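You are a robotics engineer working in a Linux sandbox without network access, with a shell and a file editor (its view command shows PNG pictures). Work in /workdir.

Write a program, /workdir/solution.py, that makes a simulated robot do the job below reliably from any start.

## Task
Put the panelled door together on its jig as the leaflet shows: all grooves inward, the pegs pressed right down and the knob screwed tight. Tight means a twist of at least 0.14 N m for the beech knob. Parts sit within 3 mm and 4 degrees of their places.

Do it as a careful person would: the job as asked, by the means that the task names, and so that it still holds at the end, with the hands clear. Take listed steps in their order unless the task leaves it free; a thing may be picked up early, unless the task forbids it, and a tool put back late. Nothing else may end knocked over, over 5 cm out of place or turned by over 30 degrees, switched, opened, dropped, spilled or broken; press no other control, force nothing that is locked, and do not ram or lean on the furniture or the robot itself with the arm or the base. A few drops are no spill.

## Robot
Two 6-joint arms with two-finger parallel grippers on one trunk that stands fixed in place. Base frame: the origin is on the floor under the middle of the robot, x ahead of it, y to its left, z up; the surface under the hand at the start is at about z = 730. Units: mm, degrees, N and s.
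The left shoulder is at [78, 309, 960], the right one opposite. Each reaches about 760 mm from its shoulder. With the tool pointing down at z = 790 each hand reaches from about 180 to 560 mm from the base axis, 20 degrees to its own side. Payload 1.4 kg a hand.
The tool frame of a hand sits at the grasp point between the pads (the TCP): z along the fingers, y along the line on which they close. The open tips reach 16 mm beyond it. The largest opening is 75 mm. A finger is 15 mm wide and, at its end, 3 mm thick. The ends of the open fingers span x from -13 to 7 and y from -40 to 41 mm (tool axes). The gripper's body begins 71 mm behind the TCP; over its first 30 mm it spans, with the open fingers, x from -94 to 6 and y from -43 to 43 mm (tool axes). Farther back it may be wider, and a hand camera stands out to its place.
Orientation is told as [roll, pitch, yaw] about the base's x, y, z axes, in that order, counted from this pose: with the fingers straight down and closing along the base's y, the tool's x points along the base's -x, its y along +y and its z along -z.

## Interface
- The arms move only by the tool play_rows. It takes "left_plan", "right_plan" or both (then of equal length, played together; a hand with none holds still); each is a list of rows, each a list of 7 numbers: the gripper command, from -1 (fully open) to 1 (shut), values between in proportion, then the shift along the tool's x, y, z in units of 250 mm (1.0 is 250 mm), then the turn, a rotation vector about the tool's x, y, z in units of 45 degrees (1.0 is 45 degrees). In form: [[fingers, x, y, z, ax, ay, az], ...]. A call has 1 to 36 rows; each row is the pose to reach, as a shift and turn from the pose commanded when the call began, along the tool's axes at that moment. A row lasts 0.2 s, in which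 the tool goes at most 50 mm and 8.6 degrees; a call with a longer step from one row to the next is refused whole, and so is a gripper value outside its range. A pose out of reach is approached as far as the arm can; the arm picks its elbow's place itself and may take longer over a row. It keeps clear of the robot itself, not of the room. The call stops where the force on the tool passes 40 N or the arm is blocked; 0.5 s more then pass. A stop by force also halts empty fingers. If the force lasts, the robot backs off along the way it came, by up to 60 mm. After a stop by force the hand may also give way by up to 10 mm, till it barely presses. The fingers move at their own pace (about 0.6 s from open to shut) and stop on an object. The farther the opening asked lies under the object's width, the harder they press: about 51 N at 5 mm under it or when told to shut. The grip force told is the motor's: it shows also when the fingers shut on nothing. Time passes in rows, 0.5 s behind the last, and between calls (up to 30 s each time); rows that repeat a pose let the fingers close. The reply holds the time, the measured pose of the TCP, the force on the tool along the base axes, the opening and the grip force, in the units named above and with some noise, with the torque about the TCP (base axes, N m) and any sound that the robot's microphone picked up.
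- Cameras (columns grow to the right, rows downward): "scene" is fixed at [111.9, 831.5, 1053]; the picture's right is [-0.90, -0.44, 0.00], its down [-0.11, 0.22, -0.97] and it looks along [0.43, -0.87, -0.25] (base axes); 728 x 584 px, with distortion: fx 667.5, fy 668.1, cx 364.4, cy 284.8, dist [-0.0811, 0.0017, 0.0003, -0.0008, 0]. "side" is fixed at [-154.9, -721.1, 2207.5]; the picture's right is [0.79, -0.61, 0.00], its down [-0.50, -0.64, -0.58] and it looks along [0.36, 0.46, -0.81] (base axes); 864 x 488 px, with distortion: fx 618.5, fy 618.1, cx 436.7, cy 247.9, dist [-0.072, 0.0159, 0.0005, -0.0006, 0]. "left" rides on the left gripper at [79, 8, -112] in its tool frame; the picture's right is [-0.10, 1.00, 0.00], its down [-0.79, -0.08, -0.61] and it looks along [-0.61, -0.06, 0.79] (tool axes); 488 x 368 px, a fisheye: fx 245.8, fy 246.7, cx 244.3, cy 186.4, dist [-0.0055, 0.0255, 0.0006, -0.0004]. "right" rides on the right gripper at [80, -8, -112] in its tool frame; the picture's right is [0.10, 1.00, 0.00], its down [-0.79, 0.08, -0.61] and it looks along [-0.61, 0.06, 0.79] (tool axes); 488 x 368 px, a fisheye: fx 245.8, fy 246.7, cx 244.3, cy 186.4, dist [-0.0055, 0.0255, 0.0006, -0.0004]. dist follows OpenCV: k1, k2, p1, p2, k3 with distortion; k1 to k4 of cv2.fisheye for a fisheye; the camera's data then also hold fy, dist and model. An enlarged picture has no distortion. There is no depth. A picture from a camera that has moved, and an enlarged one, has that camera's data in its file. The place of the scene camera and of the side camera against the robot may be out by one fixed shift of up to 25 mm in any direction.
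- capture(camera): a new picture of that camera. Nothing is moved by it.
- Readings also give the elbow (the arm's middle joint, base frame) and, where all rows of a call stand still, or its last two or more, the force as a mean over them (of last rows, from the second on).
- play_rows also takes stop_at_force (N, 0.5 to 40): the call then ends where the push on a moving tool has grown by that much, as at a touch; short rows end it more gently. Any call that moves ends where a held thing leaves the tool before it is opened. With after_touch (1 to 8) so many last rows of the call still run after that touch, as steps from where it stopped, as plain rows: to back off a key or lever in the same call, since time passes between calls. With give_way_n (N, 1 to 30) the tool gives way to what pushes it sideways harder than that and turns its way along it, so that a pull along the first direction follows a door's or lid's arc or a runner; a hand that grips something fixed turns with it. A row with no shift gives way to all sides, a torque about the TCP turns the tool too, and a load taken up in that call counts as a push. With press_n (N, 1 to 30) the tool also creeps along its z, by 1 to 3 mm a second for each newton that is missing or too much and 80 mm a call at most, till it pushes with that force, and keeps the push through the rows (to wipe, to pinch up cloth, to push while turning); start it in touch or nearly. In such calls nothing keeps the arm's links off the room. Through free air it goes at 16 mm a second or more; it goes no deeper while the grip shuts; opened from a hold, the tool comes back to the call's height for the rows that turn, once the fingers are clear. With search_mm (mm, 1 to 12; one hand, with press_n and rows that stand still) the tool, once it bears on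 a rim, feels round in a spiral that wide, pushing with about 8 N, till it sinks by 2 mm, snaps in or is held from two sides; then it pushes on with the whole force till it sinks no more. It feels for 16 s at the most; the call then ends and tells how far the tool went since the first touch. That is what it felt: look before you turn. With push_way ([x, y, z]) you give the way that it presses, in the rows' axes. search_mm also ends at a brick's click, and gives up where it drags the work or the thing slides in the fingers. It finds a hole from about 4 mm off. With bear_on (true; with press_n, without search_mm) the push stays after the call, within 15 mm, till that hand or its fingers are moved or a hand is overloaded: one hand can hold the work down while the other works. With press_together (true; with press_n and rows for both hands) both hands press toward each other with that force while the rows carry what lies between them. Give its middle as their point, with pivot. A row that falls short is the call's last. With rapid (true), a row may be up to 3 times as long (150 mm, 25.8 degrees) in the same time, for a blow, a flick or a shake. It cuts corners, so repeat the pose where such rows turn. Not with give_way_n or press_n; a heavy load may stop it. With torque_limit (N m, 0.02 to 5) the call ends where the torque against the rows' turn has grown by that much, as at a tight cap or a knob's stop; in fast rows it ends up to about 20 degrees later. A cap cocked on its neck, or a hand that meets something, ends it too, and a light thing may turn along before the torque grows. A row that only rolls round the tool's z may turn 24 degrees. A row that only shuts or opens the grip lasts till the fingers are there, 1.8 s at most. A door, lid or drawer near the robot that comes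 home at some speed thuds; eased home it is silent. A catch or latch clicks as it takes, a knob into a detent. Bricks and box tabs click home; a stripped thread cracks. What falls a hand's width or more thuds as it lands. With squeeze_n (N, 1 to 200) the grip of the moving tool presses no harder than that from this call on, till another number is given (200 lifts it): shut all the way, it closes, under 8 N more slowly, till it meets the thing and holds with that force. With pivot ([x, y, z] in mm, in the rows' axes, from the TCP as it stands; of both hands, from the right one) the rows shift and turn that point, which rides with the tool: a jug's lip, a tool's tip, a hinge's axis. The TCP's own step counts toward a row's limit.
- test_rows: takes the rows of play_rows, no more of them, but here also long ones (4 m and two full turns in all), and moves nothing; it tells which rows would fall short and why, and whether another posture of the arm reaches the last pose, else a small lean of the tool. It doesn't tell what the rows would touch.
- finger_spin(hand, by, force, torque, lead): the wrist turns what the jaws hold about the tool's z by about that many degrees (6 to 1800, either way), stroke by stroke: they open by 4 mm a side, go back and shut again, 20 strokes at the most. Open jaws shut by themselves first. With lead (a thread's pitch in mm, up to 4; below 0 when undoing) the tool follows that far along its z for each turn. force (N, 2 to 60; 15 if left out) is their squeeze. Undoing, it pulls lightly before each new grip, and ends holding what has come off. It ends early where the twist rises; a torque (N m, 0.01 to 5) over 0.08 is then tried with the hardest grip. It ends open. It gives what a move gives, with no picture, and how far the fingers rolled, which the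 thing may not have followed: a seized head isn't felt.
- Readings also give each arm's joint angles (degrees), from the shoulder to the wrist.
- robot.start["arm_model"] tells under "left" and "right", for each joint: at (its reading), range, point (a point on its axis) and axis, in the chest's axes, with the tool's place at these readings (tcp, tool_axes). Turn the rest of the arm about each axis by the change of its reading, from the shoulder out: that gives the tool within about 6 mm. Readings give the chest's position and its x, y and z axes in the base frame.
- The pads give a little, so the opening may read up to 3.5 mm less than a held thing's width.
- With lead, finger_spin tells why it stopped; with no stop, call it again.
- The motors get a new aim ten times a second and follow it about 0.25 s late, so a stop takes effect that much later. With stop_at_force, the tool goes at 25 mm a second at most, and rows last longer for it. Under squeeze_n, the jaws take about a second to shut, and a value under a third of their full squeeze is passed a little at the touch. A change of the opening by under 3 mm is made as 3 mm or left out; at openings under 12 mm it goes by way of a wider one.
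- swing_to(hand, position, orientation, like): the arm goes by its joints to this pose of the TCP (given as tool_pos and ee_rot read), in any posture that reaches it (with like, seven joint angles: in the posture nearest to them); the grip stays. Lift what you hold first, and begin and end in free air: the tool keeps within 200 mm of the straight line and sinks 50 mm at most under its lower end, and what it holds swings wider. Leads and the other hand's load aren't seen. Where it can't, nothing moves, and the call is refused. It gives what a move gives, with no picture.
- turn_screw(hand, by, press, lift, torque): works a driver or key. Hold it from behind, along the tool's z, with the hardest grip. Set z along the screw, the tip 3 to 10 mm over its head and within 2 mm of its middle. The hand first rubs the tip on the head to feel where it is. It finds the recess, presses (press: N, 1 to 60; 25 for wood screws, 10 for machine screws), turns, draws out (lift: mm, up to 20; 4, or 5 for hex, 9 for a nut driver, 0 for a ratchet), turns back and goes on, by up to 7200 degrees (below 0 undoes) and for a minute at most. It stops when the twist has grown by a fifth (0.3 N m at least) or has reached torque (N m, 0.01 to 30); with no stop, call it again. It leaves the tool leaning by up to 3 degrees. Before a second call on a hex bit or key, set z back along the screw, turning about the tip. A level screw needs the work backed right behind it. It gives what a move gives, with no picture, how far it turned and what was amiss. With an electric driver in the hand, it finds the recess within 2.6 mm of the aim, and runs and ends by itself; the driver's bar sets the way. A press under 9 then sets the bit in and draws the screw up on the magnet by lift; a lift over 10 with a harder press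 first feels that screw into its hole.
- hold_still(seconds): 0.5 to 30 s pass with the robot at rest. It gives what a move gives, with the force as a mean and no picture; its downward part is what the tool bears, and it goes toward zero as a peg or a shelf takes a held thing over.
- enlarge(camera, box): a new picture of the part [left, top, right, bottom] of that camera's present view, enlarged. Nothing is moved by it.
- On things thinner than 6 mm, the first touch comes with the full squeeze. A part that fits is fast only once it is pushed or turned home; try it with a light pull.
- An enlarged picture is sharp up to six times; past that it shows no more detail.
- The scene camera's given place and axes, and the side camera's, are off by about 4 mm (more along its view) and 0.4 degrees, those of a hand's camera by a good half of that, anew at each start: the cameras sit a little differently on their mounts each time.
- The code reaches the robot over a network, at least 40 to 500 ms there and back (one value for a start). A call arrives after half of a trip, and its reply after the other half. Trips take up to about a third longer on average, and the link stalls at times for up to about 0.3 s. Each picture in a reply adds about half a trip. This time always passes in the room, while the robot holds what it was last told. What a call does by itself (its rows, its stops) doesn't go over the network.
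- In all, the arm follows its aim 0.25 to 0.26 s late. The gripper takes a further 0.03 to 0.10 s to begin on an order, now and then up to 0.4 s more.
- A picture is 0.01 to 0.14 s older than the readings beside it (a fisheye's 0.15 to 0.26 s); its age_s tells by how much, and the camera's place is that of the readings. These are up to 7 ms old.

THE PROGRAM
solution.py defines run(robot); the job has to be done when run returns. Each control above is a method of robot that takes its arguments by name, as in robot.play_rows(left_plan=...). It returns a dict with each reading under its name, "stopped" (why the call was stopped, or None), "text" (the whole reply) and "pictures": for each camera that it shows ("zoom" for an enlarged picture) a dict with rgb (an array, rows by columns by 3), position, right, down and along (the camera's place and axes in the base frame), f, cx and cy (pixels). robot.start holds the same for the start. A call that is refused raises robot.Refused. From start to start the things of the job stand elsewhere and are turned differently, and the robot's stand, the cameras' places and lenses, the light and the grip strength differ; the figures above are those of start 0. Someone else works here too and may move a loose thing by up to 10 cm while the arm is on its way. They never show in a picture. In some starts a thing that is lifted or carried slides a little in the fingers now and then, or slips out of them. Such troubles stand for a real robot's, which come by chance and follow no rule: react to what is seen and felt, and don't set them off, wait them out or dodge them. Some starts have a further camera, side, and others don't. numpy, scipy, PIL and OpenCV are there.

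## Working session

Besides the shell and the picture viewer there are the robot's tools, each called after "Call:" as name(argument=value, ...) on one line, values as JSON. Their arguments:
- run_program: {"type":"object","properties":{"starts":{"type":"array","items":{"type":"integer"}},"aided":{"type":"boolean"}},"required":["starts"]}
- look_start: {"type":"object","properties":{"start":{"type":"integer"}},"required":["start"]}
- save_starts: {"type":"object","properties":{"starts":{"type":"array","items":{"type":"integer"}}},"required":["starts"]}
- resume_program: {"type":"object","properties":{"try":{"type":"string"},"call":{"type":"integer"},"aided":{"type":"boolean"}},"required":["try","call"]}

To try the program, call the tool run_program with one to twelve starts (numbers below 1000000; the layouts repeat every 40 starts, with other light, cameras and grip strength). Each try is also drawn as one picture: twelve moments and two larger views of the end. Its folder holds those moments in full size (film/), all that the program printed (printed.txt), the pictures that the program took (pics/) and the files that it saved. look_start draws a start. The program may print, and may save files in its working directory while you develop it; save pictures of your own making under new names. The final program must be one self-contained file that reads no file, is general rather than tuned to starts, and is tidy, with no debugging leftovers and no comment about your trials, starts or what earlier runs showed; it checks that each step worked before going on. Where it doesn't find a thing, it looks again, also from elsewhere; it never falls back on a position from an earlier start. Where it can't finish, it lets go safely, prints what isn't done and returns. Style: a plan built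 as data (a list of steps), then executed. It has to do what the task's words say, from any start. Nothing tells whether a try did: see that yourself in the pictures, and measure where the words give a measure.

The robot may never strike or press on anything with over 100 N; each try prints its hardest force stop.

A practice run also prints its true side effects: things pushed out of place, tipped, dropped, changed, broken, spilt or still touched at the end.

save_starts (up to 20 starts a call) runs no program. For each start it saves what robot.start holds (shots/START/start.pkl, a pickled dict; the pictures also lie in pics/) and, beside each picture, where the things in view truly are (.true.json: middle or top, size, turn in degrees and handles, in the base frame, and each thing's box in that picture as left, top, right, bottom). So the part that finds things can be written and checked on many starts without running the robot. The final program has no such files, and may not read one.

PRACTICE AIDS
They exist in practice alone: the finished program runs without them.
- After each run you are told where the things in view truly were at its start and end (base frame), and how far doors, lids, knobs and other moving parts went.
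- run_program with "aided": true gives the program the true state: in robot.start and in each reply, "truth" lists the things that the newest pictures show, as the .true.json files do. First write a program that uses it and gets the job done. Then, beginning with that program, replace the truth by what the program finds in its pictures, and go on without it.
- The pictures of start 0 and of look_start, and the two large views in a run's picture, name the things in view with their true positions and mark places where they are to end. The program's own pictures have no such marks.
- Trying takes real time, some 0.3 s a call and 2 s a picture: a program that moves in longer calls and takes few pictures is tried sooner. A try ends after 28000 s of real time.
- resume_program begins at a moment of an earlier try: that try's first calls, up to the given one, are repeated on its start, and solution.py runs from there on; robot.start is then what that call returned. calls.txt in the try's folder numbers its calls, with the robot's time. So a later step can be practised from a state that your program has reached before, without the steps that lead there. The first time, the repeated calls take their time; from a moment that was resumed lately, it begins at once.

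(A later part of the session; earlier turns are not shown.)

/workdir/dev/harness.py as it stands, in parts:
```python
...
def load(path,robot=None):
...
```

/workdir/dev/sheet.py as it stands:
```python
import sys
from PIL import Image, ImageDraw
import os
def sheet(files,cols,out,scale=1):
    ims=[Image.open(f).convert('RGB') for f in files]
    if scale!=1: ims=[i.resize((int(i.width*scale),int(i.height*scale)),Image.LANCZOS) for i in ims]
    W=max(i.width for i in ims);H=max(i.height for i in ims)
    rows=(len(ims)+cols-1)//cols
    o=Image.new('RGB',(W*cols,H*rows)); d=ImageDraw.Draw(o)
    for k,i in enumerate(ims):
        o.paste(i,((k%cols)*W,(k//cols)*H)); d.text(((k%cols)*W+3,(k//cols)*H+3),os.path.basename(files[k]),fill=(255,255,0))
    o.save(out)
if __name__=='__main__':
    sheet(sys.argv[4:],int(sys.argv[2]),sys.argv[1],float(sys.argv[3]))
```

Call:
run_program(starts=[184,180,173,163,179,167,181,171,202,206,213,218])

```text
start 184: the program ran to its end; ended at 1694 s after 720 calls; force stops 0; side effects: none; picture: runs/045_start184/film.png
truly, at the start (base frame, mm): knob stile middle [632.0, -45.0, 766.0], turned -90.0 degrees; end rail middle [547.0, 177.0, 760.0], turned -90.0 degrees; end rail middle [547.0, 317.0, 760.0], turned -90.0 degrees; middle rail middle [547.0, 247.0, 760.0], turned -90.0 degrees; long muntin middle [409.0, 245.0, 760.0], turned -90.0 degrees; short muntin middle [347.0, 225.0, 760.0], turned -90.0 degrees; long panel middle [613.0, -330.0, 759.0], turned -90.0 degrees; short panel middle [437.0, -277.0, 759.0], turned -90.0 degrees; long panel middle [526.0, -330.0, 759.0], turned -90.0 degrees; short panel middle [437.0, -394.0, 759.0], turned -90.0 degrees; walnut peg middle [357.0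, -250.0, 769.0], turned -90.0 degrees; walnut peg middle [357.0, -288.0, 769.0], turned -90.0 degrees; walnut peg middle [357.0, -326.0, 769.0], turned -90.0 degrees; walnut peg middle [357.0, -364.0, 769.0], turned -90.0 degrees; beech knob middle [357.0, -417.0, 765.0], turned -90.0 degrees; door jig board middle [485.0, -45.0, 747.0], turned -90.0 degrees
truly, at the end (base frame, mm): knob stile middle [392.0, -45.0, 766.0], turned -90.0 degrees; end rail middle [474.0, -185.0, 760.0], turned -90.0 degrees; end rail middle [473.0, 95.0, 760.0], turned 90.0 degrees; middle rail middle [473.0, -19.0, 760.0], turned -90.0 degrees; long muntin middle [474.0, -100.0, 760.0], turned -90.0 degrees; short muntin middle [474.0, 37.0, 760.0], turned -90.0 degrees; long panel middle [436.0, -101.0, 759.0], turned -90.0 degrees; short panel middle [436.0, 38.0, 759.0], turned -90.0 degrees; long panel middle [512.0, -100.0, 759.0], turned 90.0 degrees; short panel middle [512.0, 38.0, 759.0], turned 90.0 degrees; walnut peg middle [357.0, -250.0, 769.0], turned -90.0 degrees; walnut peg middle [395.0, 93.0, 770.0], turned 69.0 degrees; walnut peg middle [357.0, -326.0, 769.0], turned -90.0 degrees; walnut peg middle [609.0, 11.0, 755.0], turned -60.0 degrees; beech knob middle [357.0, -417.0, 765.0], turned -90.0 degrees
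[562 1371s] left peg of the hinge stile: the peg does not go down. Trying again.
[634 1518s] left peg of the hinge stile: the peg does not find its seat. Trying again.
[706 1663s] TROUBLE the peg does not find its seat
real 2328 s 0@0 1@0 2@14 3@59 4@87 5@129 6@171 7@226 8@264 9@324 10@368 11@425 12@461

start 180: the program ran to its end; ended at 1050 s after 369 calls; force stops 0; side effects: none; picture: runs/045_start180/film.png
truly, at the start (base frame, mm): knob stile middle [532.0, 55.0, 766.0], turned -90.0 degrees; end rail middle [447.0, 277.0, 760.0], turned -90.0 degrees; end rail middle [447.0, 417.0, 760.0], turned -90.0 degrees; middle rail middle [447.0, 347.0, 760.0], turned -90.0 degrees; long muntin middle [309.0, 345.0, 760.0], turned -90.0 degrees; short muntin middle [247.0, 325.0, 760.0], turned -90.0 degrees; long panel middle [513.0, -230.0, 759.0], turned -90.0 degrees; short panel middle [337.0, -177.0, 759.0], turned -90.0 degrees; long panel middle [426.0, -230.0, 759.0], turned -90.0 degrees; short panel middle [337.0, -294.0, 759.0], turned -90.0 degrees; walnut peg middle [257.0, -150.0, 769.0], turned -90.0 degrees; walnut peg middle [257.0, -188.0, 769.0], turned -90.0 degrees; walnut peg middle [257.0, -226.0, 769.0], turned -90.0 degrees; walnut peg middle [257.0, -264.0, 769.0], turned -90.0 degrees; beech knob middle [257.0, -317.0, 765.0], turned -90.0 degrees; door jig board middle [385.0, 55.0, 747.0], turned -90.0 degrees
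truly, at the end (base frame, mm): knob stile middle [532.0, 55.0, 766.0], turned -90.0 degrees; end rail middle [374.0, -86.0, 760.0], turned -90.0 degrees; end rail middle [374.0, 195.0, 760.0], turned 90.0 degrees; middle rail middle [374.0, 80.0, 760.0], turned -90.0 degrees; long muntin middle [374.0, -2.0, 760.0], turned 90.0 degrees; short muntin middle [374.0, 137.0, 760.0], turned 90.0 degrees; long panel middle [513.0, -230.0, 759.0], turned -90.0 degrees; short panel middle [412.0, 137.0, 759.0], turned -90.0 degrees; long panel middle [412.0, -1.0, 759.0], turned -90.0 degrees; short panel middle [404.0, -137.0, 770.0], turned -88.0 degrees; walnut peg middle [257.0, -150.0, 769.0], turned -90.0 degrees; walnut peg middle [257.0, -188.0, 769.0], turned -90.0 degrees; walnut peg middle [257.0, -226.0, 769.0], turned -90.0 degrees; walnut peg middle [257.0, -264.0, 769.0], turned -90.0 degrees; beech knob middle [257.0, -317.0, 765.0], turned -90.0 degrees
[49 180s]   !! play_rows stopped in row 5 (left hand): the held thing left the tool None
[50 182s] middle rail: the middle rail slipped out of the fingers. Trying again.
[108 332s]   !! play_rows stopped in row 4 (left hand): the held thing left the tool None
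[109 334s] left end rail: the end rail slipped out of the fingers. Trying again.
[325 909s]   !! play_rows stopped in row 11 (right hand): the held thing left the tool None
[326 911s] second short panel: the short panel slipped out of the fingers. Trying again.
[345 973s]   !! play_rows stopped in row 10 (right hand): the held thing left the tool None
[346 975s] second short panel: the short panel slipped out of the fingers. Trying again.
[366 1040s]   !! play_rows stopped in row 8 (right hand): the held thing left the tool None
[367 1042s] TROUBLE the short panel slipped out of the fingers
real 1381 s 0@0 1@0 2@13 3@39 4@81 5@143 6@190 7@236 8@274

start 173: the program ran to its end; ended at 1723 s after 746 calls; force stops 0; side effects: none; picture: runs/045_start173/film.png
truly, at the start (base frame, mm): knob stile middle [482.0, 5.0, 766.0], turned -90.0 degrees; end rail middle [397.0, 227.0, 760.0], turned -90.0 degrees; end rail middle [397.0, 367.0, 760.0], turned -90.0 degrees; middle rail middle [397.0, 297.0, 760.0], turned -90.0 degrees; long muntin middle [259.0, 295.0, 760.0], turned -90.0 degrees; short muntin middle [197.0, 275.0, 760.0], turned -90.0 degrees; long panel middle [463.0, -280.0, 759.0], turned -90.0 degrees; short panel middle [287.0, -227.0, 759.0], turned -90.0 degrees; long panel middle [376.0, -280.0, 759.0], turned -90.0 degrees; short panel middle [287.0, -344.0, 759.0], turned -90.0 degrees; walnut peg middle [207.0, -200.0, 769.0], turned -90.0 degrees; walnut peg middle [207.0, -238.0, 769.0], turned -90.0 degrees; walnut peg middle [207.0, -276.0, 769.0], turned -90.0 degrees; walnut peg middle [207.0, -314.0, 769.0], turned -90.0 degrees; beech knob middle [207.0, -367.0, 765.0], turned -90.0 degrees; door jig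 board middle [335.0, 5.0, 747.0], turned -90.0 degrees
truly, at the end (base frame, mm): knob stile middle [241.0, 4.0, 766.0], turned -90.0 degrees; end rail middle [323.0, -135.0, 760.0], turned -90.0 degrees; end rail middle [323.0, 145.0, 760.0], turned 90.0 degrees; middle rail middle [323.0, 31.0, 760.0], turned -90.0 degrees; long muntin middle [324.0, -51.0, 760.0], turned 90.0 degrees; short muntin middle [324.0, 87.0, 760.0], turned -90.0 degrees; long panel middle [285.0, -51.0, 759.0], turned -90.0 degrees; short panel middle [362.0, 87.0, 759.0], turned -90.0 degrees; long panel middle [362.0, -51.0, 759.0], turned -90.0 degrees; short panel middle [286.0, 87.0, 759.0], turned 90.0 degrees; walnut peg middle [244.0, 142.0, 770.0], turned -166.0 degrees; walnut peg middle [401.0, -133.0, 770.0], turned -90.0 degrees; walnut peg middle [402.0, 143.0, 770.0], turned -169.0 degrees; walnut peg middle [245.0, -134.0, 770.0], turned -75.0 degrees; beech knob middle [241.0, 30.0, 785.0], turned -23.0 degrees
real 2356 s 0@0 1@0 2@12 3@40 4@63 5@107 6@160 7@207 8@280 9@329 10@368 11@417 12@476 13@501 14@534 15@566 16@598 17@630 18@736 19@740

start 163: the program ran to its end; ended at 1757 s after 703 calls; force stops 0; side effects: none; picture: runs/045_start163/film.png
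truly, at the start (base frame, mm): knob stile middle [532.0, -45.0, 766.0], turned -90.0 degrees; end rail middle [447.0, 177.0, 760.0], turned -90.0 degrees; end rail middle [447.0, 317.0, 760.0], turned -90.0 degrees; middle rail middle [447.0, 247.0, 760.0], turned -90.0 degrees; long muntin middle [309.0, 245.0, 760.0], turned -90.0 degrees; short muntin middle [247.0, 225.0, 760.0], turned -90.0 degrees; long panel middle [513.0, -330.0, 759.0], turned -90.0 degrees; short panel middle [337.0, -277.0, 759.0], turned -90.0 degrees; long panel middle [426.0, -330.0, 759.0], turned -90.0 degrees; short panel middle [337.0, -394.0, 759.0], turned -90.0 degrees; walnut peg middle [257.0, -250.0, 769.0], turned -90.0 degrees; walnut peg middle [257.0, -288.0, 769.0], turned -90.0 degrees; walnut peg middle [257.0, -326.0, 769.0], turned -90.0 degrees; walnut peg middle [257.0, -364.0, 769.0], turned -90.0 degrees; beech knob middle [257.0, -417.0, 765.0], turned -90.0 degrees; door jig board middle [385.0, -45.0, 747.0], turned -90.0 degrees
truly, at the end (base frame, mm): knob stile middle [292.0, -45.0, 766.0], turned -90.0 degrees; end rail middle [373.0, -185.0, 760.0], turned -90.0 degrees; end rail middle [373.0, 95.0, 760.0], turned 90.0 degrees; middle rail middle [373.0, -19.0, 760.0], turned -90.0 degrees; long muntin middle [374.0, -101.0, 760.0], turned -90.0 degrees; short muntin middle [374.0, 37.0, 760.0], turned -90.0 degrees; long panel middle [335.0, -101.0, 759.0], turned 90.0 degrees; short panel middle [336.0, 37.0, 759.0], turned -90.0 degrees; long panel middle [412.0, -101.0, 759.0], turned 90.0 degrees; short panel middle [412.0, 37.0, 759.0], turned 90.0 degrees; walnut peg middle [452.0, 92.0, 770.0], turned -176.0 degrees; walnut peg middle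 [295.0, 93.0, 770.0], turned -119.0 degrees; walnut peg middle [451.0, -184.0, 770.0], turned -76.0 degrees; walnut peg middle [295.0, -183.0, 770.0], turned -45.0 degrees; beech knob middle [292.0, -19.0, 785.0], turned -6.0 degrees
real 2356 s 0@0 1@0 2@12 3@53 4@77 5@122 6@166 7@213 8@252 9@290 10@326 11@361 12@451 13@486 14@522 15@555 16@589 17@608 18@693 19@697

start 179: the program ran to its end; ended at 2737 s after 980 calls; force stops 0; side effects: none; picture: runs/045_start179/film.png
truly, at the start (base frame, mm): knob stile middle [632.0, 5.0, 766.0], turned -90.0 degrees; end rail middle [547.0, 227.0, 760.0], turned -90.0 degrees; end rail middle [547.0, 367.0, 760.0], turned -90.0 degrees; middle rail middle [547.0, 297.0, 760.0], turned -90.0 degrees; long muntin middle [409.0, 295.0, 760.0], turned -90.0 degrees; short muntin middle [347.0, 275.0, 760.0], turned -90.0 degrees; long panel middle [613.0, -280.0, 759.0], turned -90.0 degrees; short panel middle [437.0, -227.0, 759.0], turned -90.0 degrees; long panel middle [526.0, -280.0, 759.0], turned -90.0 degrees; short panel middle [437.0, -344.0, 759.0], turned -90.0 degrees; walnut peg middle [357.0, -200.0, 769.0], turned -90.0 degrees; walnut peg middle [357.0, -238.0, 769.0], turned -90.0 degrees; walnut peg middle [357.0, -276.0, 769.0], turned -90.0 degrees; walnut peg middle [357.0, -314.0, 769.0], turned -90.0 degrees; beech knob middle [357.0, -367.0, 765.0], turned -90.0 degrees; door jig board middle [485.0, 5.0, 747.0], turned -90.0 degrees
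truly, at the end (base frame, mm): knob stile middle [392.0, 6.0, 766.0], turned -90.0 degrees; end rail middle [473.0, -135.0, 760.0], turned -90.0 degrees; end rail middle [473.0, 145.0, 760.0], turned 90.0 degrees; middle rail middle [473.0, 31.0, 760.0], turned -90.0 degrees; long muntin middle [474.0, -50.0, 760.0], turned 90.0 degrees; short muntin middle [474.0, 87.0, 760.0], turned -90.0 degrees; long panel middle [435.0, -50.0, 759.0], turned 90.0 degrees; short panel middle [512.0, 87.0, 759.0], turned -90.0 degrees; long panel middle [512.0, -51.0, 759.0], turned 90.0 degrees; short panel middle [436.0, 88.0, 759.0], turned 90.0 degrees; walnut peg middle [395.0, 144.0, 770.0], turned 177.0 degrees; walnut peg middle [551.0, -133.0, 770.0], turned 178.0 degrees; walnut peg middle [395.0, -132.0, 770.0], turned -75.0 degrees; walnut peg middle [551.0, 143.0, 770.0], turned 92.0 degrees; beech knob middle [392.0, 32.0, 785.0], turned -124.0 degrees
[197 564s]   !! play_rows stopped in row 7 (right hand): the held thing left the tool None
[198 566s] first long panel: the long panel slipped out of the fingers. Trying again.
[218 637s]   !! play_rows stopped in row 5 (right hand): the held thing left the tool None
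[219 639s] first long panel: the long panel slipped out of the fingers. Trying again.
[385 1088s]   !! play_rows stopped in row 15 (right hand): the held thing left the tool None
[386 1090s] second short panel: the short panel slipped out of the fingers. Trying again.
[609 1681s] knob stile: the knob stile does not come down at its place. Trying again.
[955 2616s] check of the door: not at their places: long panel. Trying again.
[967 2673s] check of the door: not at their places: long panel. Trying again.
[979 2730s] TROUBLE not at their places: long panel
real 3374 s 0@0 1@0 2@13 3@56 4@82 5@125 6@188 7@278 8@338 9@376 10@435 11@494 12@661 13@696 14@751 15@777 16@825 17@844 18@933

start 167: the program ran to its end; ended at 1904 s after 812 calls; force stops 0; side effects: none; picture: runs/045_start167/film.png
truly, at the start (base frame, mm): knob stile middle [632.0, 5.0, 766.0], turned -90.0 degrees; end rail middle [547.0, 227.0, 760.0], turned -90.0 degrees; end rail middle [547.0, 367.0, 760.0], turned -90.0 degrees; middle rail middle [547.0, 297.0, 760.0], turned -90.0 degrees; long muntin middle [409.0, 295.0, 760.0], turned -90.0 degrees; short muntin middle [347.0, 275.0, 760.0], turned -90.0 degrees; long panel middle [613.0, -280.0, 759.0], turned -90.0 degrees; short panel middle [437.0, -227.0, 759.0], turned -90.0 degrees; long panel middle [526.0, -280.0, 759.0], turned -90.0 degrees; short panel middle [437.0, -344.0, 759.0], turned -90.0 degrees; walnut peg middle [357.0, -200.0, 769.0], turned -90.0 degrees; walnut peg middle [357.0, -238.0, 769.0], turned -90.0 degrees; walnut peg middle [357.0, -276.0, 769.0], turned -90.0 degrees; walnut peg middle [357.0, -314.0, 769.0], turned -90.0 degrees; beech knob middle [357.0, -367.0, 765.0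], turned -90.0 degrees; door jig board middle [485.0, 5.0, 747.0], turned -90.0 degrees
truly, at the end (base frame, mm): knob stile middle [392.0, 6.0, 766.0], turned -90.0 degrees; end rail middle [473.0, -134.0, 760.0], turned -90.0 degrees; end rail middle [472.0, 146.0, 760.0], turned 90.0 degrees; middle rail middle [473.0, 32.0, 760.0], turned -90.0 degrees; long muntin middle [474.0, -50.0, 760.0], turned -90.0 degrees; short muntin middle [474.0, 87.0, 760.0], turned -90.0 degrees; long panel middle [435.0, -50.0, 759.0], turned -90.0 degrees; short panel middle [512.0, 87.0, 759.0], turned 90.0 degrees; long panel middle [512.0, -51.0, 759.0], turned -90.0 degrees; short panel middle [435.0, 88.0, 759.0], turned 90.0 degrees; walnut peg middle [394.0, 144.0, 770.0], turned -58.0 degrees; walnut peg middle [551.0, -133.0, 770.0], turned 165.0 degrees; walnut peg middle [550.0, 143.0, 770.0], turned 96.0 degrees; walnut peg middle [395.0, -132.0, 770.0], turned -60.0 degrees; beech knob middle [392.0, 32.0, 785.0], turned -122.0 degrees
real 2477 s 0@0 1@9 2@21 3@66 4@92 5@134 6@196 7@242 8@286 9@330 10@367 11@414 12@501 13@538 14@600 15@633 16@669 17@690 18@778 19@805

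start 181: the program ran to its end; ended at 1819 s after 672 calls; force stops 0; side effects: none; picture: runs/045_start181/film.png
truly, at the start (base frame, mm): knob stile middle [482.0, 105.0, 766.0], turned -90.0 degrees; end rail middle [397.0, 327.0, 760.0], turned -90.0 degrees; end rail middle [397.0, 467.0, 760.0], turned -90.0 degrees; middle rail middle [397.0, 397.0, 760.0], turned -90.0 degrees; long muntin middle [259.0, 395.0, 760.0], turned -90.0 degrees; short muntin middle [197.0, 375.0, 760.0], turned -90.0 degrees; long panel middle [463.0, -180.0, 759.0], turned -90.0 degrees; short panel middle [287.0, -127.0, 759.0], turned -90.0 degrees; long panel middle [376.0, -180.0, 759.0], turned -90.0 degrees; short panel middle [287.0, -244.0, 759.0], turned -90.0 degrees; walnut peg middle [207.0, -100.0, 769.0], turned -90.0 degrees; walnut peg middle [207.0, -138.0, 769.0], turned -90.0 degrees; walnut peg middle [207.0, -176.0, 769.0], turned -90.0 degrees; walnut peg middle [207.0, -214.0, 769.0], turned -90.0 degrees; beech knob middle [207.0, -267.0, 765.0], turned -90.0 degrees; door jig board middle [335.0, 105.0, 747.0], turned -90.0 degrees
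truly, at the end (base frame, mm): knob stile middle [242.0, 105.0, 766.0], turned -90.0 degrees; end rail middle [323.0, -35.0, 760.0], turned -90.0 degrees; end rail middle [323.0, 245.0, 760.0], turned 90.0 degrees; middle rail middle [324.0, 131.0, 760.0], turned -90.0 degrees; long muntin middle [324.0, 49.0, 760.0], turned 90.0 degrees; short muntin middle [324.0, 187.0, 760.0], turned 90.0 degrees; long panel middle [285.0, 49.0, 759.0], turned -90.0 degrees; short panel middle [362.0, 188.0, 759.0], turned -90.0 degrees; long panel middle [362.0, 49.0, 759.0], turned -90.0 degrees; short panel middle [286.0, 187.0, 759.0], turned -90.0 degrees; walnut peg middle [245.0, 243.0, 770.0], turned -75.0 degrees; walnut peg middle [402.0, 243.0, 770.0], turned -135.0 degrees; walnut peg middle [402.0, -33.0, 770.0], turned -148.0 degrees; walnut peg middle [245.0, -33.0, 770.0], turned -60.0 degrees; beech knob middle [242.0, 131.0, 785.0], turned -84.0 degrees; door jig board middle [335.0, 105.0, 747.0], turned -90.0 degrees
real 2536 s 0@0 1@0 2@13 3@37 4@62 5@104 6@147 7@201 8@251 9@330 10@369 11@411 12@435 13@467 14@490 15@522 16@557 17@575 18@663 19@665

start 171: the program ran to its end; ended at 1738 s after 677 calls; force stops 0; side effects: none; picture: runs/045_start171/film.png
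truly, at the start (base frame, mm): knob stile middle [582.0, 5.0, 766.0], turned -90.0 degrees; end rail middle [497.0, 227.0, 760.0], turned -90.0 degrees; end rail middle [497.0, 367.0, 760.0], turned -90.0 degrees; middle rail middle [497.0, 297.0, 760.0], turned -90.0 degrees; long muntin middle [359.0, 295.0, 760.0], turned -90.0 degrees; short muntin middle [297.0, 275.0, 760.0], turned -90.0 degrees; long panel middle [563.0, -280.0, 759.0], turned -90.0 degrees; short panel middle [387.0, -227.0, 759.0], turned -90.0 degrees; long panel middle [476.0, -280.0, 759.0], turned -90.0 degrees; short panel middle [387.0, -344.0, 759.0], turned -90.0 degrees; walnut peg middle [307.0, -200.0, 769.0], turned -90.0 degrees; walnut peg middle [307.0, -238.0, 769.0], turned -90.0 degrees; walnut peg middle [307.0, -276.0, 769.0], turned -90.0 degrees; walnut peg middle [307.0, -314.0, 769.0], turned -90.0 degrees; beech knob middle [307.0, -367.0, 765.0], turned -90.0 degrees; door jig board middle [435.0, 5.0, 747.0], turned -90.0 degrees
truly, at the end (base frame, mm): knob stile middle [341.0, 6.0, 766.0], turned -90.0 degrees; end rail middle [423.0, -135.0, 760.0], turned -90.0 degrees; end rail middle [423.0, 146.0, 760.0], turned 90.0 degrees; middle rail middle [423.0, 31.0, 760.0], turned -90.0 degrees; long muntin middle [423.0, -51.0, 760.0], turned -90.0 degrees; short muntin middle [424.0, 87.0, 760.0], turned -90.0 degrees; long panel middle [385.0, -51.0, 759.0], turned 90.0 degrees; short panel middle [462.0, 87.0, 759.0], turned -90.0 degrees; long panel middle [462.0, -51.0, 759.0], turned -90.0 degrees; short panel middle [386.0, 87.0, 759.0], turned 90.0 degrees; walnut peg middle [502.0, 143.0, 770.0], turned -31.0 degrees; walnut peg middle [344.0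, 144.0, 770.0], turned -164.0 degrees; walnut peg middle [344.0, -132.0, 770.0], turned -60.0 degrees; walnut peg middle [501.0, -133.0, 770.0], turned -164.0 degrees; beech knob middle [341.0, 32.0, 785.0], turned -83.0 degrees
real 2334 s 0@0 1@0 2@13 3@57 4@82 5@124 6@166 7@211 8@250 9@289 10@326 11@375 12@412 13@447 14@484 15@510 16@558 17@576 18@667 19@671

start 202: the program ran to its end; ended at 1727 s after 748 calls; force stops 0; side effects: none; picture: runs/045_start202/film.png
truly, at the start (base frame, mm): knob stile middle [632.0, 105.0, 766.0], turned -90.0 degrees; end rail middle [547.0, 327.0, 760.0], turned -90.0 degrees; end rail middle [547.0, 467.0, 760.0], turned -90.0 degrees; middle rail middle [547.0, 397.0, 760.0], turned -90.0 degrees; long muntin middle [409.0, 395.0, 760.0], turned -90.0 degrees; short muntin middle [347.0, 375.0, 760.0], turned -90.0 degrees; long panel middle [613.0, -180.0, 759.0], turned -90.0 degrees; short panel middle [437.0, -127.0, 759.0], turned -90.0 degrees; long panel middle [526.0, -180.0, 759.0], turned -90.0 degrees; short panel middle [437.0, -244.0, 759.0], turned -90.0 degrees; walnut peg middle [357.0, -100.0, 769.0], turned -90.0 degrees; walnut peg middle [357.0, -138.0, 769.0], turned -90.0 degrees; walnut peg middle [357.0, -176.0, 769.0], turned -90.0 degrees; walnut peg middle [357.0, -214.0, 769.0], turned -90.0 degrees; beech knob middle [357.0, -267.0, 765.0], turned -90.0 degrees; door jig board middle [485.0, 105.0, 747.0], turned -90.0 degrees
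truly, at the end (base frame, mm): knob stile middle [392.0, 106.0, 766.0], turned -90.0 degrees; end rail middle [473.0, -34.0, 760.0], turned -90.0 degrees; end rail middle [472.0, 246.0, 760.0], turned 90.0 degrees; middle rail middle [473.0, 132.0, 760.0], turned -90.0 degrees; long muntin middle [474.0, 50.0, 760.0], turned 90.0 degrees; short muntin middle [474.0, 187.0, 760.0], turned 90.0 degrees; long panel middle [436.0, 50.0, 759.0], turned -90.0 degrees; short panel middle [512.0, 188.0, 759.0], turned -90.0 degrees; long panel middle [512.0, 49.0, 759.0], turned -90.0 degrees; short panel middle [436.0, 188.0, 759.0], turned -90.0 degrees; walnut peg middle [394.0, 244.0, 770.0], turned -147.0 degrees; walnut peg middle [550.0, 243.0, 770.0], turned -45.0 degrees; walnut peg middle [551.0, -33.0, 770.0], turned 148.0 degrees; walnut peg middle [395.0, -32.0, 770.0], turned -30.0 degrees; beech knob middle [392.0, 132.0, 785.0], turned -22.0 degrees
real 2414 s 0@0 1@0 2@29 3@60 4@85 5@125 6@172 7@220 8@263 9@309 10@362 11@419 12@446 13@482 14@527 15@560 16@594 17@631 18@716 19@743

start 206: the program ran to its end; ended at 1622 s after 652 calls; force stops 0; side effects: none; picture: runs/045_start206/film.png
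truly, at the start (base frame, mm): knob stile middle [482.0, 5.0, 766.0], turned -90.0 degrees; end rail middle [397.0, 227.0, 760.0], turned -90.0 degrees; end rail middle [397.0, 367.0, 760.0], turned -90.0 degrees; middle rail middle [397.0, 297.0, 760.0], turned -90.0 degrees; long muntin middle [259.0, 295.0, 760.0], turned -90.0 degrees; short muntin middle [197.0, 275.0, 760.0], turned -90.0 degrees; long panel middle [463.0, -280.0, 759.0], turned -90.0 degrees; short panel middle [287.0, -227.0, 759.0], turned -90.0 degrees; long panel middle [376.0, -280.0, 759.0], turned -90.0 degrees; short panel middle [287.0, -344.0, 759.0], turned -90.0 degrees; walnut peg middle [207.0, -200.0, 769.0], turned -90.0 degrees; walnut peg middle [207.0, -238.0, 769.0], turned -90.0 degrees; walnut peg middle [207.0, -276.0, 769.0], turned -90.0 degrees; walnut peg middle [207.0, -314.0, 769.0], turned -90.0 degrees; beech knob middle [207.0, -367.0, 765.0], turned -90.0 degrees; hinge stile middle [404.0, 5.0, 760.0], turned -90.0 degrees
truly, at the end (base frame, mm): knob stile middle [242.0, 6.0, 766.0], turned -90.0 degrees; end rail middle [322.0, 146.0, 760.0], turned 90.0 degrees; end rail middle [324.0, -135.0, 760.0], turned -90.0 degrees; middle rail middle [323.0, 31.0, 760.0], turned -90.0 degrees; long muntin middle [324.0, -51.0, 760.0], turned -90.0 degrees; short muntin middle [324.0, 88.0, 760.0], turned -90.0 degrees; long panel middle [286.0, -50.0, 759.0], turned -90.0 degrees; short panel middle [286.0, 88.0, 759.0], turned -90.0 degrees; long panel middle [362.0, -51.0, 759.0], turned -90.0 degrees; short panel middle [362.0, 87.0, 759.0], turned 90.0 degrees; walnut peg middle [244.0, 144.0, 770.0], turned -168.0 degrees; walnut peg middle [401.0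, 143.0, 770.0], turned 149.0 degrees; walnut peg middle [401.0, -133.0, 770.0], turned -105.0 degrees; walnut peg middle [246.0, -132.0, 770.0], turned -75.0 degrees; beech knob middle [242.0, 32.0, 785.0], turned -32.0 degrees
real 2271 s 0@0 1@0 2@12 3@37 4@61 5@101 6@146 7@190 8@227 9@273 10@308 11@344 12@384 13@418 14@455 15@479 16@502 17@521 18@630 19@646

start 213: the program ran to its end; ended at 1327 s after 648 calls; force stops 0; side effects: none; picture: runs/045_start213/film.png
truly, at the start (base frame, mm): knob stile middle [482.0, 5.0, 766.0], turned -90.0 degrees; end rail middle [397.0, 227.0, 760.0], turned -90.0 degrees; end rail middle [397.0, 367.0, 760.0], turned -90.0 degrees; middle rail middle [397.0, 297.0, 760.0], turned -90.0 degrees; long muntin middle [259.0, 295.0, 760.0], turned -90.0 degrees; short muntin middle [197.0, 275.0, 760.0], turned -90.0 degrees; long panel middle [463.0, -280.0, 759.0], turned -90.0 degrees; short panel middle [287.0, -227.0, 759.0], turned -90.0 degrees; long panel middle [376.0, -280.0, 759.0], turned -90.0 degrees; short panel middle [287.0, -344.0, 759.0], turned -90.0 degrees; walnut peg middle [207.0, -200.0, 769.0], turned -90.0 degrees; walnut peg middle [207.0, -238.0, 769.0], turned -90.0 degrees; walnut peg middle [207.0, -276.0, 769.0], turned -90.0 degrees; walnut peg middle [207.0, -314.0, 769.0], turned -90.0 degrees; beech knob middle [207.0, -367.0, 765.0], turned -90.0 degrees; door jig board middle [335.0, 5.0, 747.0], turned -90.0 degrees
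truly, at the end (base frame, mm): knob stile middle [242.0, 4.0, 766.0], turned -90.0 degrees; end rail middle [324.0, -135.0, 760.0], turned -90.0 degrees; end rail middle [324.0, 145.0, 760.0], turned 90.0 degrees; middle rail middle [324.0, 31.0, 760.0], turned -90.0 degrees; long muntin middle [324.0, -50.0, 760.0], turned 90.0 degrees; short muntin middle [324.0, 87.0, 760.0], turned -90.0 degrees; long panel middle [286.0, -51.0, 759.0], turned -90.0 degrees; short panel middle [362.0, 88.0, 759.0], turned -90.0 degrees; long panel middle [362.0, -50.0, 759.0], turned -90.0 degrees; short panel middle [286.0, 87.0, 759.0], turned 90.0 degrees; walnut peg middle [245.0, 143.0, 771.0], turned 80.0 degrees; walnut peg middle [207.0, -238.0, 769.0], turned -90.0 degrees; walnut peg middle [207.0, -276.0, 769.0], turned -90.0 degrees; walnut peg middle [207.0, -314.0, 769.0], turned -90.0 degrees; beech knob middle [207.0, -367.0, 765.0], turned -90.0 degrees
[523 1121s] left peg of the knob stile: the peg is not right down. Trying again.
[583 1216s] left peg of the knob stile: the peg is not right down. Trying again.
[646 1318s] TROUBLE the peg is not right down
real 1969 s 0@0 1@0 2@12 3@36 4@63 5@105 6@149 7@195 8@234 9@282 10@320 11@358

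start 218: the program ran to its end; ended at 1924 s after 727 calls; force stops 0; side effects: none; picture: runs/045_start218/film.png
truly, at the start (base frame, mm): knob stile middle [582.0, 5.0, 766.0], turned -90.0 degrees; end rail middle [497.0, 227.0, 760.0], turned -90.0 degrees; end rail middle [497.0, 367.0, 760.0], turned -90.0 degrees; middle rail middle [497.0, 297.0, 760.0], turned -90.0 degrees; long muntin middle [359.0, 295.0, 760.0], turned -90.0 degrees; short muntin middle [297.0, 275.0, 760.0], turned -90.0 degrees; long panel middle [563.0, -280.0, 759.0], turned -90.0 degrees; short panel middle [387.0, -227.0, 759.0], turned -90.0 degrees; long panel middle [476.0, -280.0, 759.0], turned -90.0 degrees; short panel middle [387.0, -344.0, 759.0], turned -90.0 degrees; walnut peg middle [307.0, -200.0, 769.0], turned -90.0 degrees; walnut peg middle [307.0, -238.0, 769.0], turned -90.0 degrees; walnut peg middle [307.0, -276.0, 769.0], turned -90.0 degrees; walnut peg middle [307.0, -314.0, 769.0], turned -90.0 degrees; beech knob middle [307.0, -367.0, 765.0], turned -90.0 degrees; door jig board middle [435.0, 5.0, 747.0], turned -90.0 degrees
truly, at the end (base frame, mm): knob stile middle [342.0, 6.0, 766.0], turned -90.0 degrees; end rail middle [423.0, -134.0, 760.0], turned -90.0 degrees; end rail middle [422.0, 145.0, 760.0], turned 90.0 degrees; middle rail middle [423.0, 31.0, 760.0], turned -90.0 degrees; long muntin middle [424.0, -51.0, 760.0], turned -90.0 degrees; short muntin middle [424.0, 87.0, 760.0], turned -90.0 degrees; long panel middle [386.0, -50.0, 759.0], turned 90.0 degrees; short panel middle [462.0, 88.0, 759.0], turned 90.0 degrees; long panel middle [462.0, -51.0, 759.0], turned 90.0 degrees; short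 panel middle [386.0, 88.0, 759.0], turned 90.0 degrees; walnut peg middle [501.0, 143.0, 770.0], turned -31.0 degrees; walnut peg middle [344.0, 144.0, 770.0], turned -159.0 degrees; walnut peg middle [501.0, -133.0, 770.0], turned -180.0 degrees; walnut peg middle [346.0, -132.0, 770.0], turned -60.0 degrees; beech knob middle [342.0, 32.0, 785.0], turned -100.0 degrees
[202 560s]   !! play_rows stopped in row 13 (right hand): the held thing left the tool None
[203 562s] first long panel: the long panel slipped out of the fingers. Trying again.
real 2555 s 0@0 1@0 2@13 3@55 4@82 5@125 6@192 7@260 8@297 9@335 10@371 11@420 12@461 13@495 14@533 15@567 16@600 17@619 18@705 19@720
```

```bash
cd /workdir; cat > /tmp/kn.py <<'E'
import pickle,sys,glob,numpy as np
for f in sorted(glob.glob(f'/workdir/runs/{sys.argv[1]}*/log.pkl')):
    L=pickle.load(open(f,'rb'));out=[];tot=0
    for i,(n,k,kw,r) in enumerate(L):
        if 'torque_limit' in kw:
            a='left' if 'left_plan' in kw else 'right';j=i-1
            while 'squeeze_n' not in L[j][2]: j-=1
            r0=L[j][3];d=(r0[a+'_ee_rot'][2]-r[a+'_ee_rot'][2]+20)%360-20;tot+=d
            w=np.linalg.norm(np.subtract(r0[a+'_tool_pos'],r[a+'_tool_pos'])[:2])
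            out.append(f"{L[j][2]['squeeze_n']}:{tot:.0f}/{r[a+'_moment'][2]:.2f}/{w:.0f}{'S' if r['stopped'] else ''}");last=r['stopped']
    if len(out)>5: print(f.split('/')[3],len(out),sum(o.endswith('S') for o in out),' '.join(out[-4:]),str(last)[:90] if len(sys.argv)>2 else '')
E
python3 /tmp/kn.py 045 v; sed -n '/===== 12/,$p' runs/045_start213/trace.txt | cut -c1-150 | head -32
```

```text
045_start163 16 2 15:1946/0.05/3 15:2096/-0.04/4 15:2154/-0.07/1S 28:2164/-0.01/2S stopped in row 7 (right hand): the torque grew by the amount asked; the commanded pose is 
045_start167 16 2 15:1947/0.00/3 15:2097/0.03/2 15:2148/-0.12/1S 28:2149/-0.05/1S stopped in row 3 (left hand): the torque grew by the amount asked; the commanded pose is n
045_start171 16 2 15:1948/0.03/4 15:2097/-0.01/3 15:2152/-0.04/2S 28:2172/-0.05/2S stopped in row 12 (right hand): the torque grew by the amount asked; the commanded pose is
045_start173 19 2 15:1920/0.00/6 15:2040/0.00/4 15:2156/-0.14/3S 28:2168/-0.12/2S stopped in row 8 (right hand): the torque grew by the amount asked; the commanded pose is 
045_start179 16 2 15:1952/0.06/8 15:2102/0.02/10 15:2153/-0.11/3S 28:2156/-0.08/1S stopped in row 3 (left hand): the torque grew by the amount asked; the commanded pose is n
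045_start181 16 2 15:1946/-0.02/6 15:2096/0.01/6 15:2152/-0.09/3S 28:2165/-0.05/0S stopped in row 8 (left hand): the torque grew by the amount asked; the commanded pose is n
045_start202 16 2 15:1946/0.01/9 15:2095/0.01/7 15:2148/-0.14/2S 28:2153/-0.14/1S stopped in row 4 (left hand): the torque grew by the amount asked; the commanded pose is n
045_start206 19 2 15:1917/-0.01/2 15:2036/0.04/2 15:2149/-0.06/3S 28:2173/-0.07/2S stopped in row 15 (right hand): the torque grew by the amount asked; the commanded pose is
045_start218 16 2 15:1946/0.06/1 15:2095/0.03/2 15:2148/-0.10/1S 28:2162/-0.06/1S stopped in row 9 (left hand): the torque grew by the amount asked; the commanded pose is n
[448 1005s] ===== 12 left peg of the knob stile
[448 1005s] > pick peg right off0 tilt8
[452 1022s]  look r (-125.2 -202.7 64.6|-3.8 6.7 29.6) corr [1.  0.5 0. ] k:31/0.77/0.5 p:29/1.00/1.0 F(-128.0 -205.0 2.0|0.0 0.0 0.0) [0.6 0.3 0.7] 3
[455 1029s] < pick True
[456 1029s]  look r (-126.7 -203.5 63.7|-4.1 6.9 30.0) corr [ 0.1  0.6 -0.1] p:9/0.44/0.4 L(-129.3 -205.7 26.7|-0.2 0.0 30.0) [-0.2 -0.7  0.7] 8.6
[458 1036s]  look r (-84.4 117.6 70.1|5.5 5.1 -45.3) corr [ 1.7 -1.2 -0.9] p:8/1.00/1.0 L(-85.7 118.8 33.4|-0.8 -1.0 -45.2) [-0.1 -1.2  0.1] 8.6
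[459 1038s]   tap aim [-89.3 120.   12. ] got [-89.9 122.3  18.7] [1.8, -0.7, 3.3]
[461 1038s]  look r (-89.4 121.1 56.0|6.6 6.3 -44.5) corr [-1.6  0.6  0.6] p:16/1.00/1.0 L(-91.1 123.0 19.6|0.1 0.0 -44.4) [ 1.8 -0.7  3.3] 8.6
[463 1043s]   tap aim [-88.7 136.5  13. ] got [-88.6 137.9  16.2] [-0.2, -1.0, 0.4]
[472 1057s]  look r (-88.8 134.0 65.2|6.0 6.7 -45.0) corr [ 0.1 -0.7 -0.4] p:26/1.00/1.0 F(-89.2 137.7 2.6|0.0 0.0 0.0) [-0.1  0.7 -0.7] 29.6
[474 1062s]   tap aim [-87.4 135.8  46.4] got [-87.6 138.1  52.8] [-0.6, -0.9, 3.8]
[475 1064s]   tap aim [-87.3 134.5  46.4] got [-87.3 137.1  52.9] [0.1, -0.7, 2.0]
[478 1068s]   !! right hand out of reach, approached as far as the arm can: row 1 (row 1: the arm would meet the robot's body; short by 16.0 mm and 3.
[480 1070s]   !! right hand out of reach, approached as far as the arm can: row 3 (row 3: the arm would meet the robot's body; short by 38.0 mm and 6.
[482 1072s]   !! right hand out of reach, approached as far as the arm can: row 3 (row 3: the arm would meet the robot's body; short by 23.0 mm and 4.
[484 1074s]   !! right hand out of reach, approached as far as the arm can: row 3 (row 3: the arm would meet the robot's body; short by 40.0 mm and 7.
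[486 1076s]   !! right hand out of reach, approached as far as the arm can: row 3 (row 3: the arm would meet the robot's body; short by 20.0 mm and 3.
[490 1081s]  look r (-87.3 135.6 61.9|6.3 6.5 -45.2) corr [ 1.3 -0.8 -0.1] p:0/0.00/0.0 F(-89.1 137.7 2.7|0.0 0.0 0.0) [ 0.6  1.9 -0.5] 0.0
[492 1085s]   tap aim [-87.3 135.9  46.5] got [-88.7 136.3  53. ] [-0.4, -0.3, 2.1]
[495 1089s]   !! right hand out of reach, approached as far as the arm can: row 1 (row 1: the arm would meet the robot's body; short by 15.0 mm and 3.
[497 1091s]   !! right hand out of reach, approached as far as the arm can: row 3 (row 3: the arm would meet the robot's body; short by 38.0 mm and 6.
[499 1093s]   !! right hand out of reach, approached as far as the arm can: row 3 (row 3: the arm would meet the robot's body; short by 23.0 mm and 4.
[501 1095s]   !! right hand out of reach, approached as far as the arm can: row 3 (row 3: the arm would meet the robot's body; short by 40.0 mm and 7.
[503 1097s]   !! right hand out of reach, approached as far as the arm can: row 3 (row 3: the arm would meet the robot's body; short by 21.0 mm and 4.
[507 1100s]  look r (-90.3 136.6 63.6|6.2 6.9 -44.8) corr [-1.6  0.3 -0.1] p:0/0.00/0.0 F(-89.2 137.6 2.7|0.0 0.0 0.0) [0.9 0.2 0.9] 0.0
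[509 1104s]   tap aim [-87.5 135.7  46.5] got [-87.1 137.5  52.9] [0.4, -0.2, 3.0]
[510 1107s]   tap aim [-87.6 134.7  46.5] got [-87.6 136.   52.8] [-0.9, -0.7, 2.4]
[513 1111s]   !! right hand out of reach, approached as far as the arm can: row 1 (row 1: the arm would meet the robot's body; short by 16.0 mm and 3.
[515 1113s]   !! right hand out of reach, approached as far as the arm can: row 3 (row 3: the arm would meet the robot's body; short by 37.0 mm and 6.
[517 1115s]   !! right hand out of reach, approached as far as the arm can: row 3 (row 3: the arm would meet the robot's body; short by 23.0 mm and 4.
[519 1117s]   !! right hand out of reach, approached as far as the arm can: row 2 (row 2: the arm would meet the robot's body; short by 8.0 mm and 1.0
[523 1121s]  look r (-86.0 135.1 62.6|6.3 6.4 -45.1) corr [ 1.1 -0.9 -0.3] p:4/1.00/1.0 F(-89.2 137.5 2.6|0.0 0.0 -0.0) [ 0.6  1.  -0.8] 0.0
```

```bash
cd /workdir; sed -n '/===== 13/,$p' runs/045_start184/trace.txt | cut -c1-165 | head -52
```

```text
[500 1240s] ===== 13 left peg of the hinge stile
[500 1240s] > pick peg right off0 tilt-40
[504 1253s]  look r (-128.4 -317.5 63.6|-10.0 -38.3 -14.9) corr [-0.6  1.1  0.2] p:5/1.00/1.0 F(-122.1 -320.6 2.0|0.0 0.0 -0.1) [ 0.  -0.1  0.2] 30.0
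[507 1261s] < pick True
[508 1261s]  look r (-127.5 -318.6 63.3|-10.4 -38.5 -15.1) corr [-0.3 -0.2  0. ] p:0/0.00/0.0 L(-123.6 -319.5 25.7|0.1 0.5 -15.1) [ 0.4 -0.2 -0.1] 8.6
[510 1268s]  look r (66.0 117.5 74.7|28.6 -29.2 44.9) corr [ 1.  -0.7  0.7] hs:53/0.83/0.6 p:8/1.00/1.0 L(69.0 119.2 36.0|0.0 -0.5 44.8) [ 0.8 -0.1 -0.1] 8.4
[511 1272s]   tap aim [ 66.4 120.5  12. ] got [ 66.6 123.6  17.7] [-0.6, 0.8, 2.4]
[513 1272s]  look r (62.4 122.7 57.2|29.2 -28.8 45.4) corr [-1.4  1.   0.3] p:32/1.00/1.0 L(64.7 124.2 19.3|-0.2 -1.0 45.4) [-0.6  0.8  2.4] 8.4
[515 1277s]   tap aim [ 66.3 136.5  13. ] got [ 67.7 141.   18.9] [0.0, 0.5, 1.4]
[516 1280s]   tap aim [ 65.6 135.   13. ] got [ 65.9 137.2  18.6] [-2.3, -1.8, 3.3]
[517 1282s]   tap aim [ 65.9 135.7  13. ] got [ 67.5 138.2  18.8] [-0.7, 0.9, 1.6]
[518 1285s]   tap aim [ 65.3 135.8  13. ] got [ 66.3 138.3  19. ] [0.5, 0.5, 0.6]
[520 1287s]  look r (60.9 122.8 63.6|28.9 -27.4 45.0) corr [-1.1  0.9 -0.6] p:16/1.00/1.0 L(62.0 124.0 25.3|-0.4 0.5 45.4) [0.6 1.1 0.1] 8.4
[521 1290s]   tap aim [ 65.6 117.8  12. ] got [ 66.7 121.1  18. ] [0.5, 0.9, 2.6]
[523 1290s]  look r (65.0 119.2 57.0|29.8 -28.6 44.9) corr [-0.  -0.2  0.3] p:31/1.00/1.0 L(66.3 120.7 19.4|0.4 -0.7 45.2) [0.5 0.9 2.6] 8.4
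[525 1296s]   tap aim [ 66.7 135.3  13. ] got [ 68.  138.3  18.9] [-0.4, -0.4, 1.2]
[526 1298s]   tap aim [ 65.9 136.4  13. ] got [ 67.1 138.3  18.5] [-1.7, -1.3, 2.1]
[527 1301s]   tap aim [ 64.7 136.9  13. ] got [ 66.3 140.7  18.3] [-2.2, -1.8, 2.2]
[528 1304s]   tap aim [ 63.9 135.1  13. ] got [ 64.2 138.6  18.9] [0.0, -0.3, 2.1]
[529 1306s]   tap aim [ 65.2 133.9  13. ] got [ 65.7 137.   18.6] [-1.0, -0.5, 1.8]
[530 1309s]   tap aim [ 66.5 134.1  13. ] got [ 68.1 137.2  18.6] [0.3, 0.9, 0.9]
[532 1311s]  look r (63.4 121.9 66.8|29.4 -27.7 44.9) corr [-0.7  0.9 -0.5] p:11/1.00/1.0 L(64.0 123.0 28.9|-0.1 0.3 45.3) [1.4 0.4 0. ] 8.4
[533 1314s]   tap aim [ 65.3 117.2  12. ] got [ 65.7 119.4  18.2] [-1.6, 0.7, 1.7]
[535 1314s]  look r (64.8 117.8 57.0|29.8 -28.7 44.7) corr [ 0.1 -0.3  0.5] p:40/1.00/1.0 L(65.4 118.9 19.4|0.1 -0.4 45.0) [-1.6  0.7  1.7] 8.4
[537 1320s]   tap aim [ 68.  135.8  13. ] got [ 68.9 138.4  18.8] [0.4, 0.0, 0.3]
[538 1322s]   tap aim [ 67.2 137.4  13. ] got [ 68.8 138.9  18.4] [0.0, 1.2, 0.9]
[539 1325s]   tap aim [ 65.2 138.7  13. ] got [ 65.6 141.7  18.6] [-2.2, -1.3, 2.4]
[540 1327s]   tap aim [ 64.  137.5  13. ] got [ 65.4 140.6  18.7] [-0.2, 0.1, 1.3]
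[541 1330s]   tap aim [ 63.  135.5  13. ] got [ 63.  138.2  18.6] [-1.3, -1.8, 1.1]
[542 1332s]   tap aim [ 64.3 134.   13. ] got [ 65.  136.6  18.6] [-1.0, 0.0, 1.3]
[543 1335s]   tap aim [ 65.8 133.4  13. ] got [ 66.1 135.5  18.8] [0.3, -0.2, 1.4]
[544 1338s]   tap aim [ 67.7 134.4  13. ] got [ 68.3 137.5  18.9] [1.0, 0.9, 1.4]
[546 1340s]  look r (63.5 122.4 66.9|29.8 -28.1 44.7) corr [-0.5  0.7 -0.2] p:12/1.00/1.0 L(63.6 123.3 29.3|-0.1 0.3 45.2) [ 0.5  0.5 -0.4] 8.4
[547 1343s]   tap aim [ 65.8 117.6  12. ] got [ 67.5 120.   18.2] [-0.5, 0.4, 1.5]
[549 1343s]  look r (66.9 118.6 56.9|30.6 -29.0 44.8) corr [-0.  -0.1  0.8] p:41/1.00/1.0 L(67.1 119.7 19.5|0.3 -0.4 45.3) [-0.5  0.4  1.5] 8.4
[551 1348s]   tap aim [ 65.  135.8  13. ] got [ 66.9 138.8  18.6] [-0.6, 0.3, 1.3]
[552 1351s]   tap aim [ 64.6 135.6  13. ] got [ 64.9 139.1  19.2] [-0.7, 0.0, 1.6]
[553 1354s]   tap aim [ 65.3 135.1  13. ] got [ 66.1 137.7  18.9] [-1.6, -1.5, 1.4]
[554 1356s]   tap aim [ 65.4 135.5  13. ] got [ 66.  138.7  19.1] [-0.1, 0.1, 1.3]
[556 1358s]  look r (64.4 121.8 66.3|30.1 -28.7 44.4) corr [-0.2  0.  -0.7] p:11/1.00/1.0 L(64.3 122.5 28.8|-0.0 0.2 45.0) [0.1 0.7 0.1] 8.4
[557 1362s]   tap aim [ 65.8 117.2  12. ] got [ 66.7 121.   18.4] [-0.4, -0.1, 0.5]
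[559 1362s]  look r (66.4 119.9 56.9|30.9 -29.3 44.7) corr [-0.1  0.1  0.7] p:40/0.97/1.0 L(66.5 121.0 19.5|0.5 -0.2 45.4) [-0.4 -0.1  0.5] 8.4
[561 1367s]   tap aim [ 66.8 134.8  13. ] got [ 67.8 139.3  16.8] [0.4, 0.7, 0.6]
[562 1371s] left peg of the hinge stile: the peg does not go down. Trying again.
[564 1373s]  look r (65.7 120.7 66.0|30.2 -28.9 44.4) corr [-0.   0.1 -0.5] p:13/1.00/1.0 L(65.1 121.2 28.1|-0.1 0.4 45.1) [ 1.4  1.1 -1.3] 8.4
[565 1376s]   tap aim [ 66.5 120.2  12. ] got [ 66.9 122.9  18.1] [-0.8, -0.6, 2.6]
[567 1376s]  look r (67.1 122.0 57.0|31.1 -29.8 44.5) corr [0.1 0.1 0.6] p:31/0.90/0.9 L(66.7 122.8 19.2|0.6 -0.3 45.2) [-0.8 -0.6  2.6] 8.4
[569 1382s]   tap aim [ 66.2 136.5  13. ] got [ 67.1 138.4  18.6] [-1.1, 0.3, 1.4]
[570 1384s]   tap aim [ 65.8 136.4  13. ] got [ 64.8 139.1  18.4] [-1.6, -1.7, 2.4]
[571 1387s]   tap aim [ 66.7 135.8  13. ] got [ 65.8 136.8  18.5] [-0.8, -1.1, 0.5]
[572 1390s]   tap aim [ 67.1 136.6  13. ] got [ 67.3 139.3  18.4] [-0.5, -0.5, 0.7]
[574 1392s]  look r (63.2 120.7 65.6|30.1 -28.9 44.2) corr [-0.6  0.4 -0.4] p:14/1.00/1.0 L(62.0 120.7 27.8|-0.4 1.0 45.0) [-0.1 -0.4  0.2] 8.4
```

```bash
cd /workdir; python3 dev/sheet.py /tmp/s.png 2 0.75 runs/045_start184/look_0{504,513,559}.jpg $(ls runs/045_start184/look_07*.jpg | head -1); grep -h "> pick peg" runs/045*/trace.txt | cut -d' ' -f6- | sort | uniq -c | tr '\n' ';'; for r in runs/045*; do echo -n "${r##*start}: "; awk '/===== 1[2-6]/{if(n)printf "%s:%d ",t,n;n=0} /> pick (peg|knob (l|r))/{t=substr($6,1,1) substr($8,5)} /tap aim.* (13|23)\. *\] got/{n++} END{print t":"n}' $r/trace.txt; done
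```

```text
      3 left off0 tilt0;      5 left off0 tilt16;      2 left off0 tilt8;      1 right off0 tilt-24;      1 right off0 tilt-40;     12 right off0 tilt0;      3 right off0 tilt16;     14 right off0 tilt8;163: r0:2 r16:4 r0:1 r0:1 r0:1
167: r-24:2 l0:6 r0:1 r8:9 r0:3
171: r8:1 l16:1 r0:1 r0:9 r0:1
173: r8:2 r16:1 r8:1 r8:1 r0:9
179: l16:2 l0:1 r0:1 r8:9 r0:2
180: :
181: l8:1 l16:2 r8:1 r8:2 r0:1
184: r8:1 r-40:95
202: l0:1 l8:5 r0:1 r16:1 l0:1
206: r8:1 l16:1 r8:1 r8:1 r0:2
213: r8:1
218: r8:1 l16:1 r0:1 r0:5 r0:2
```

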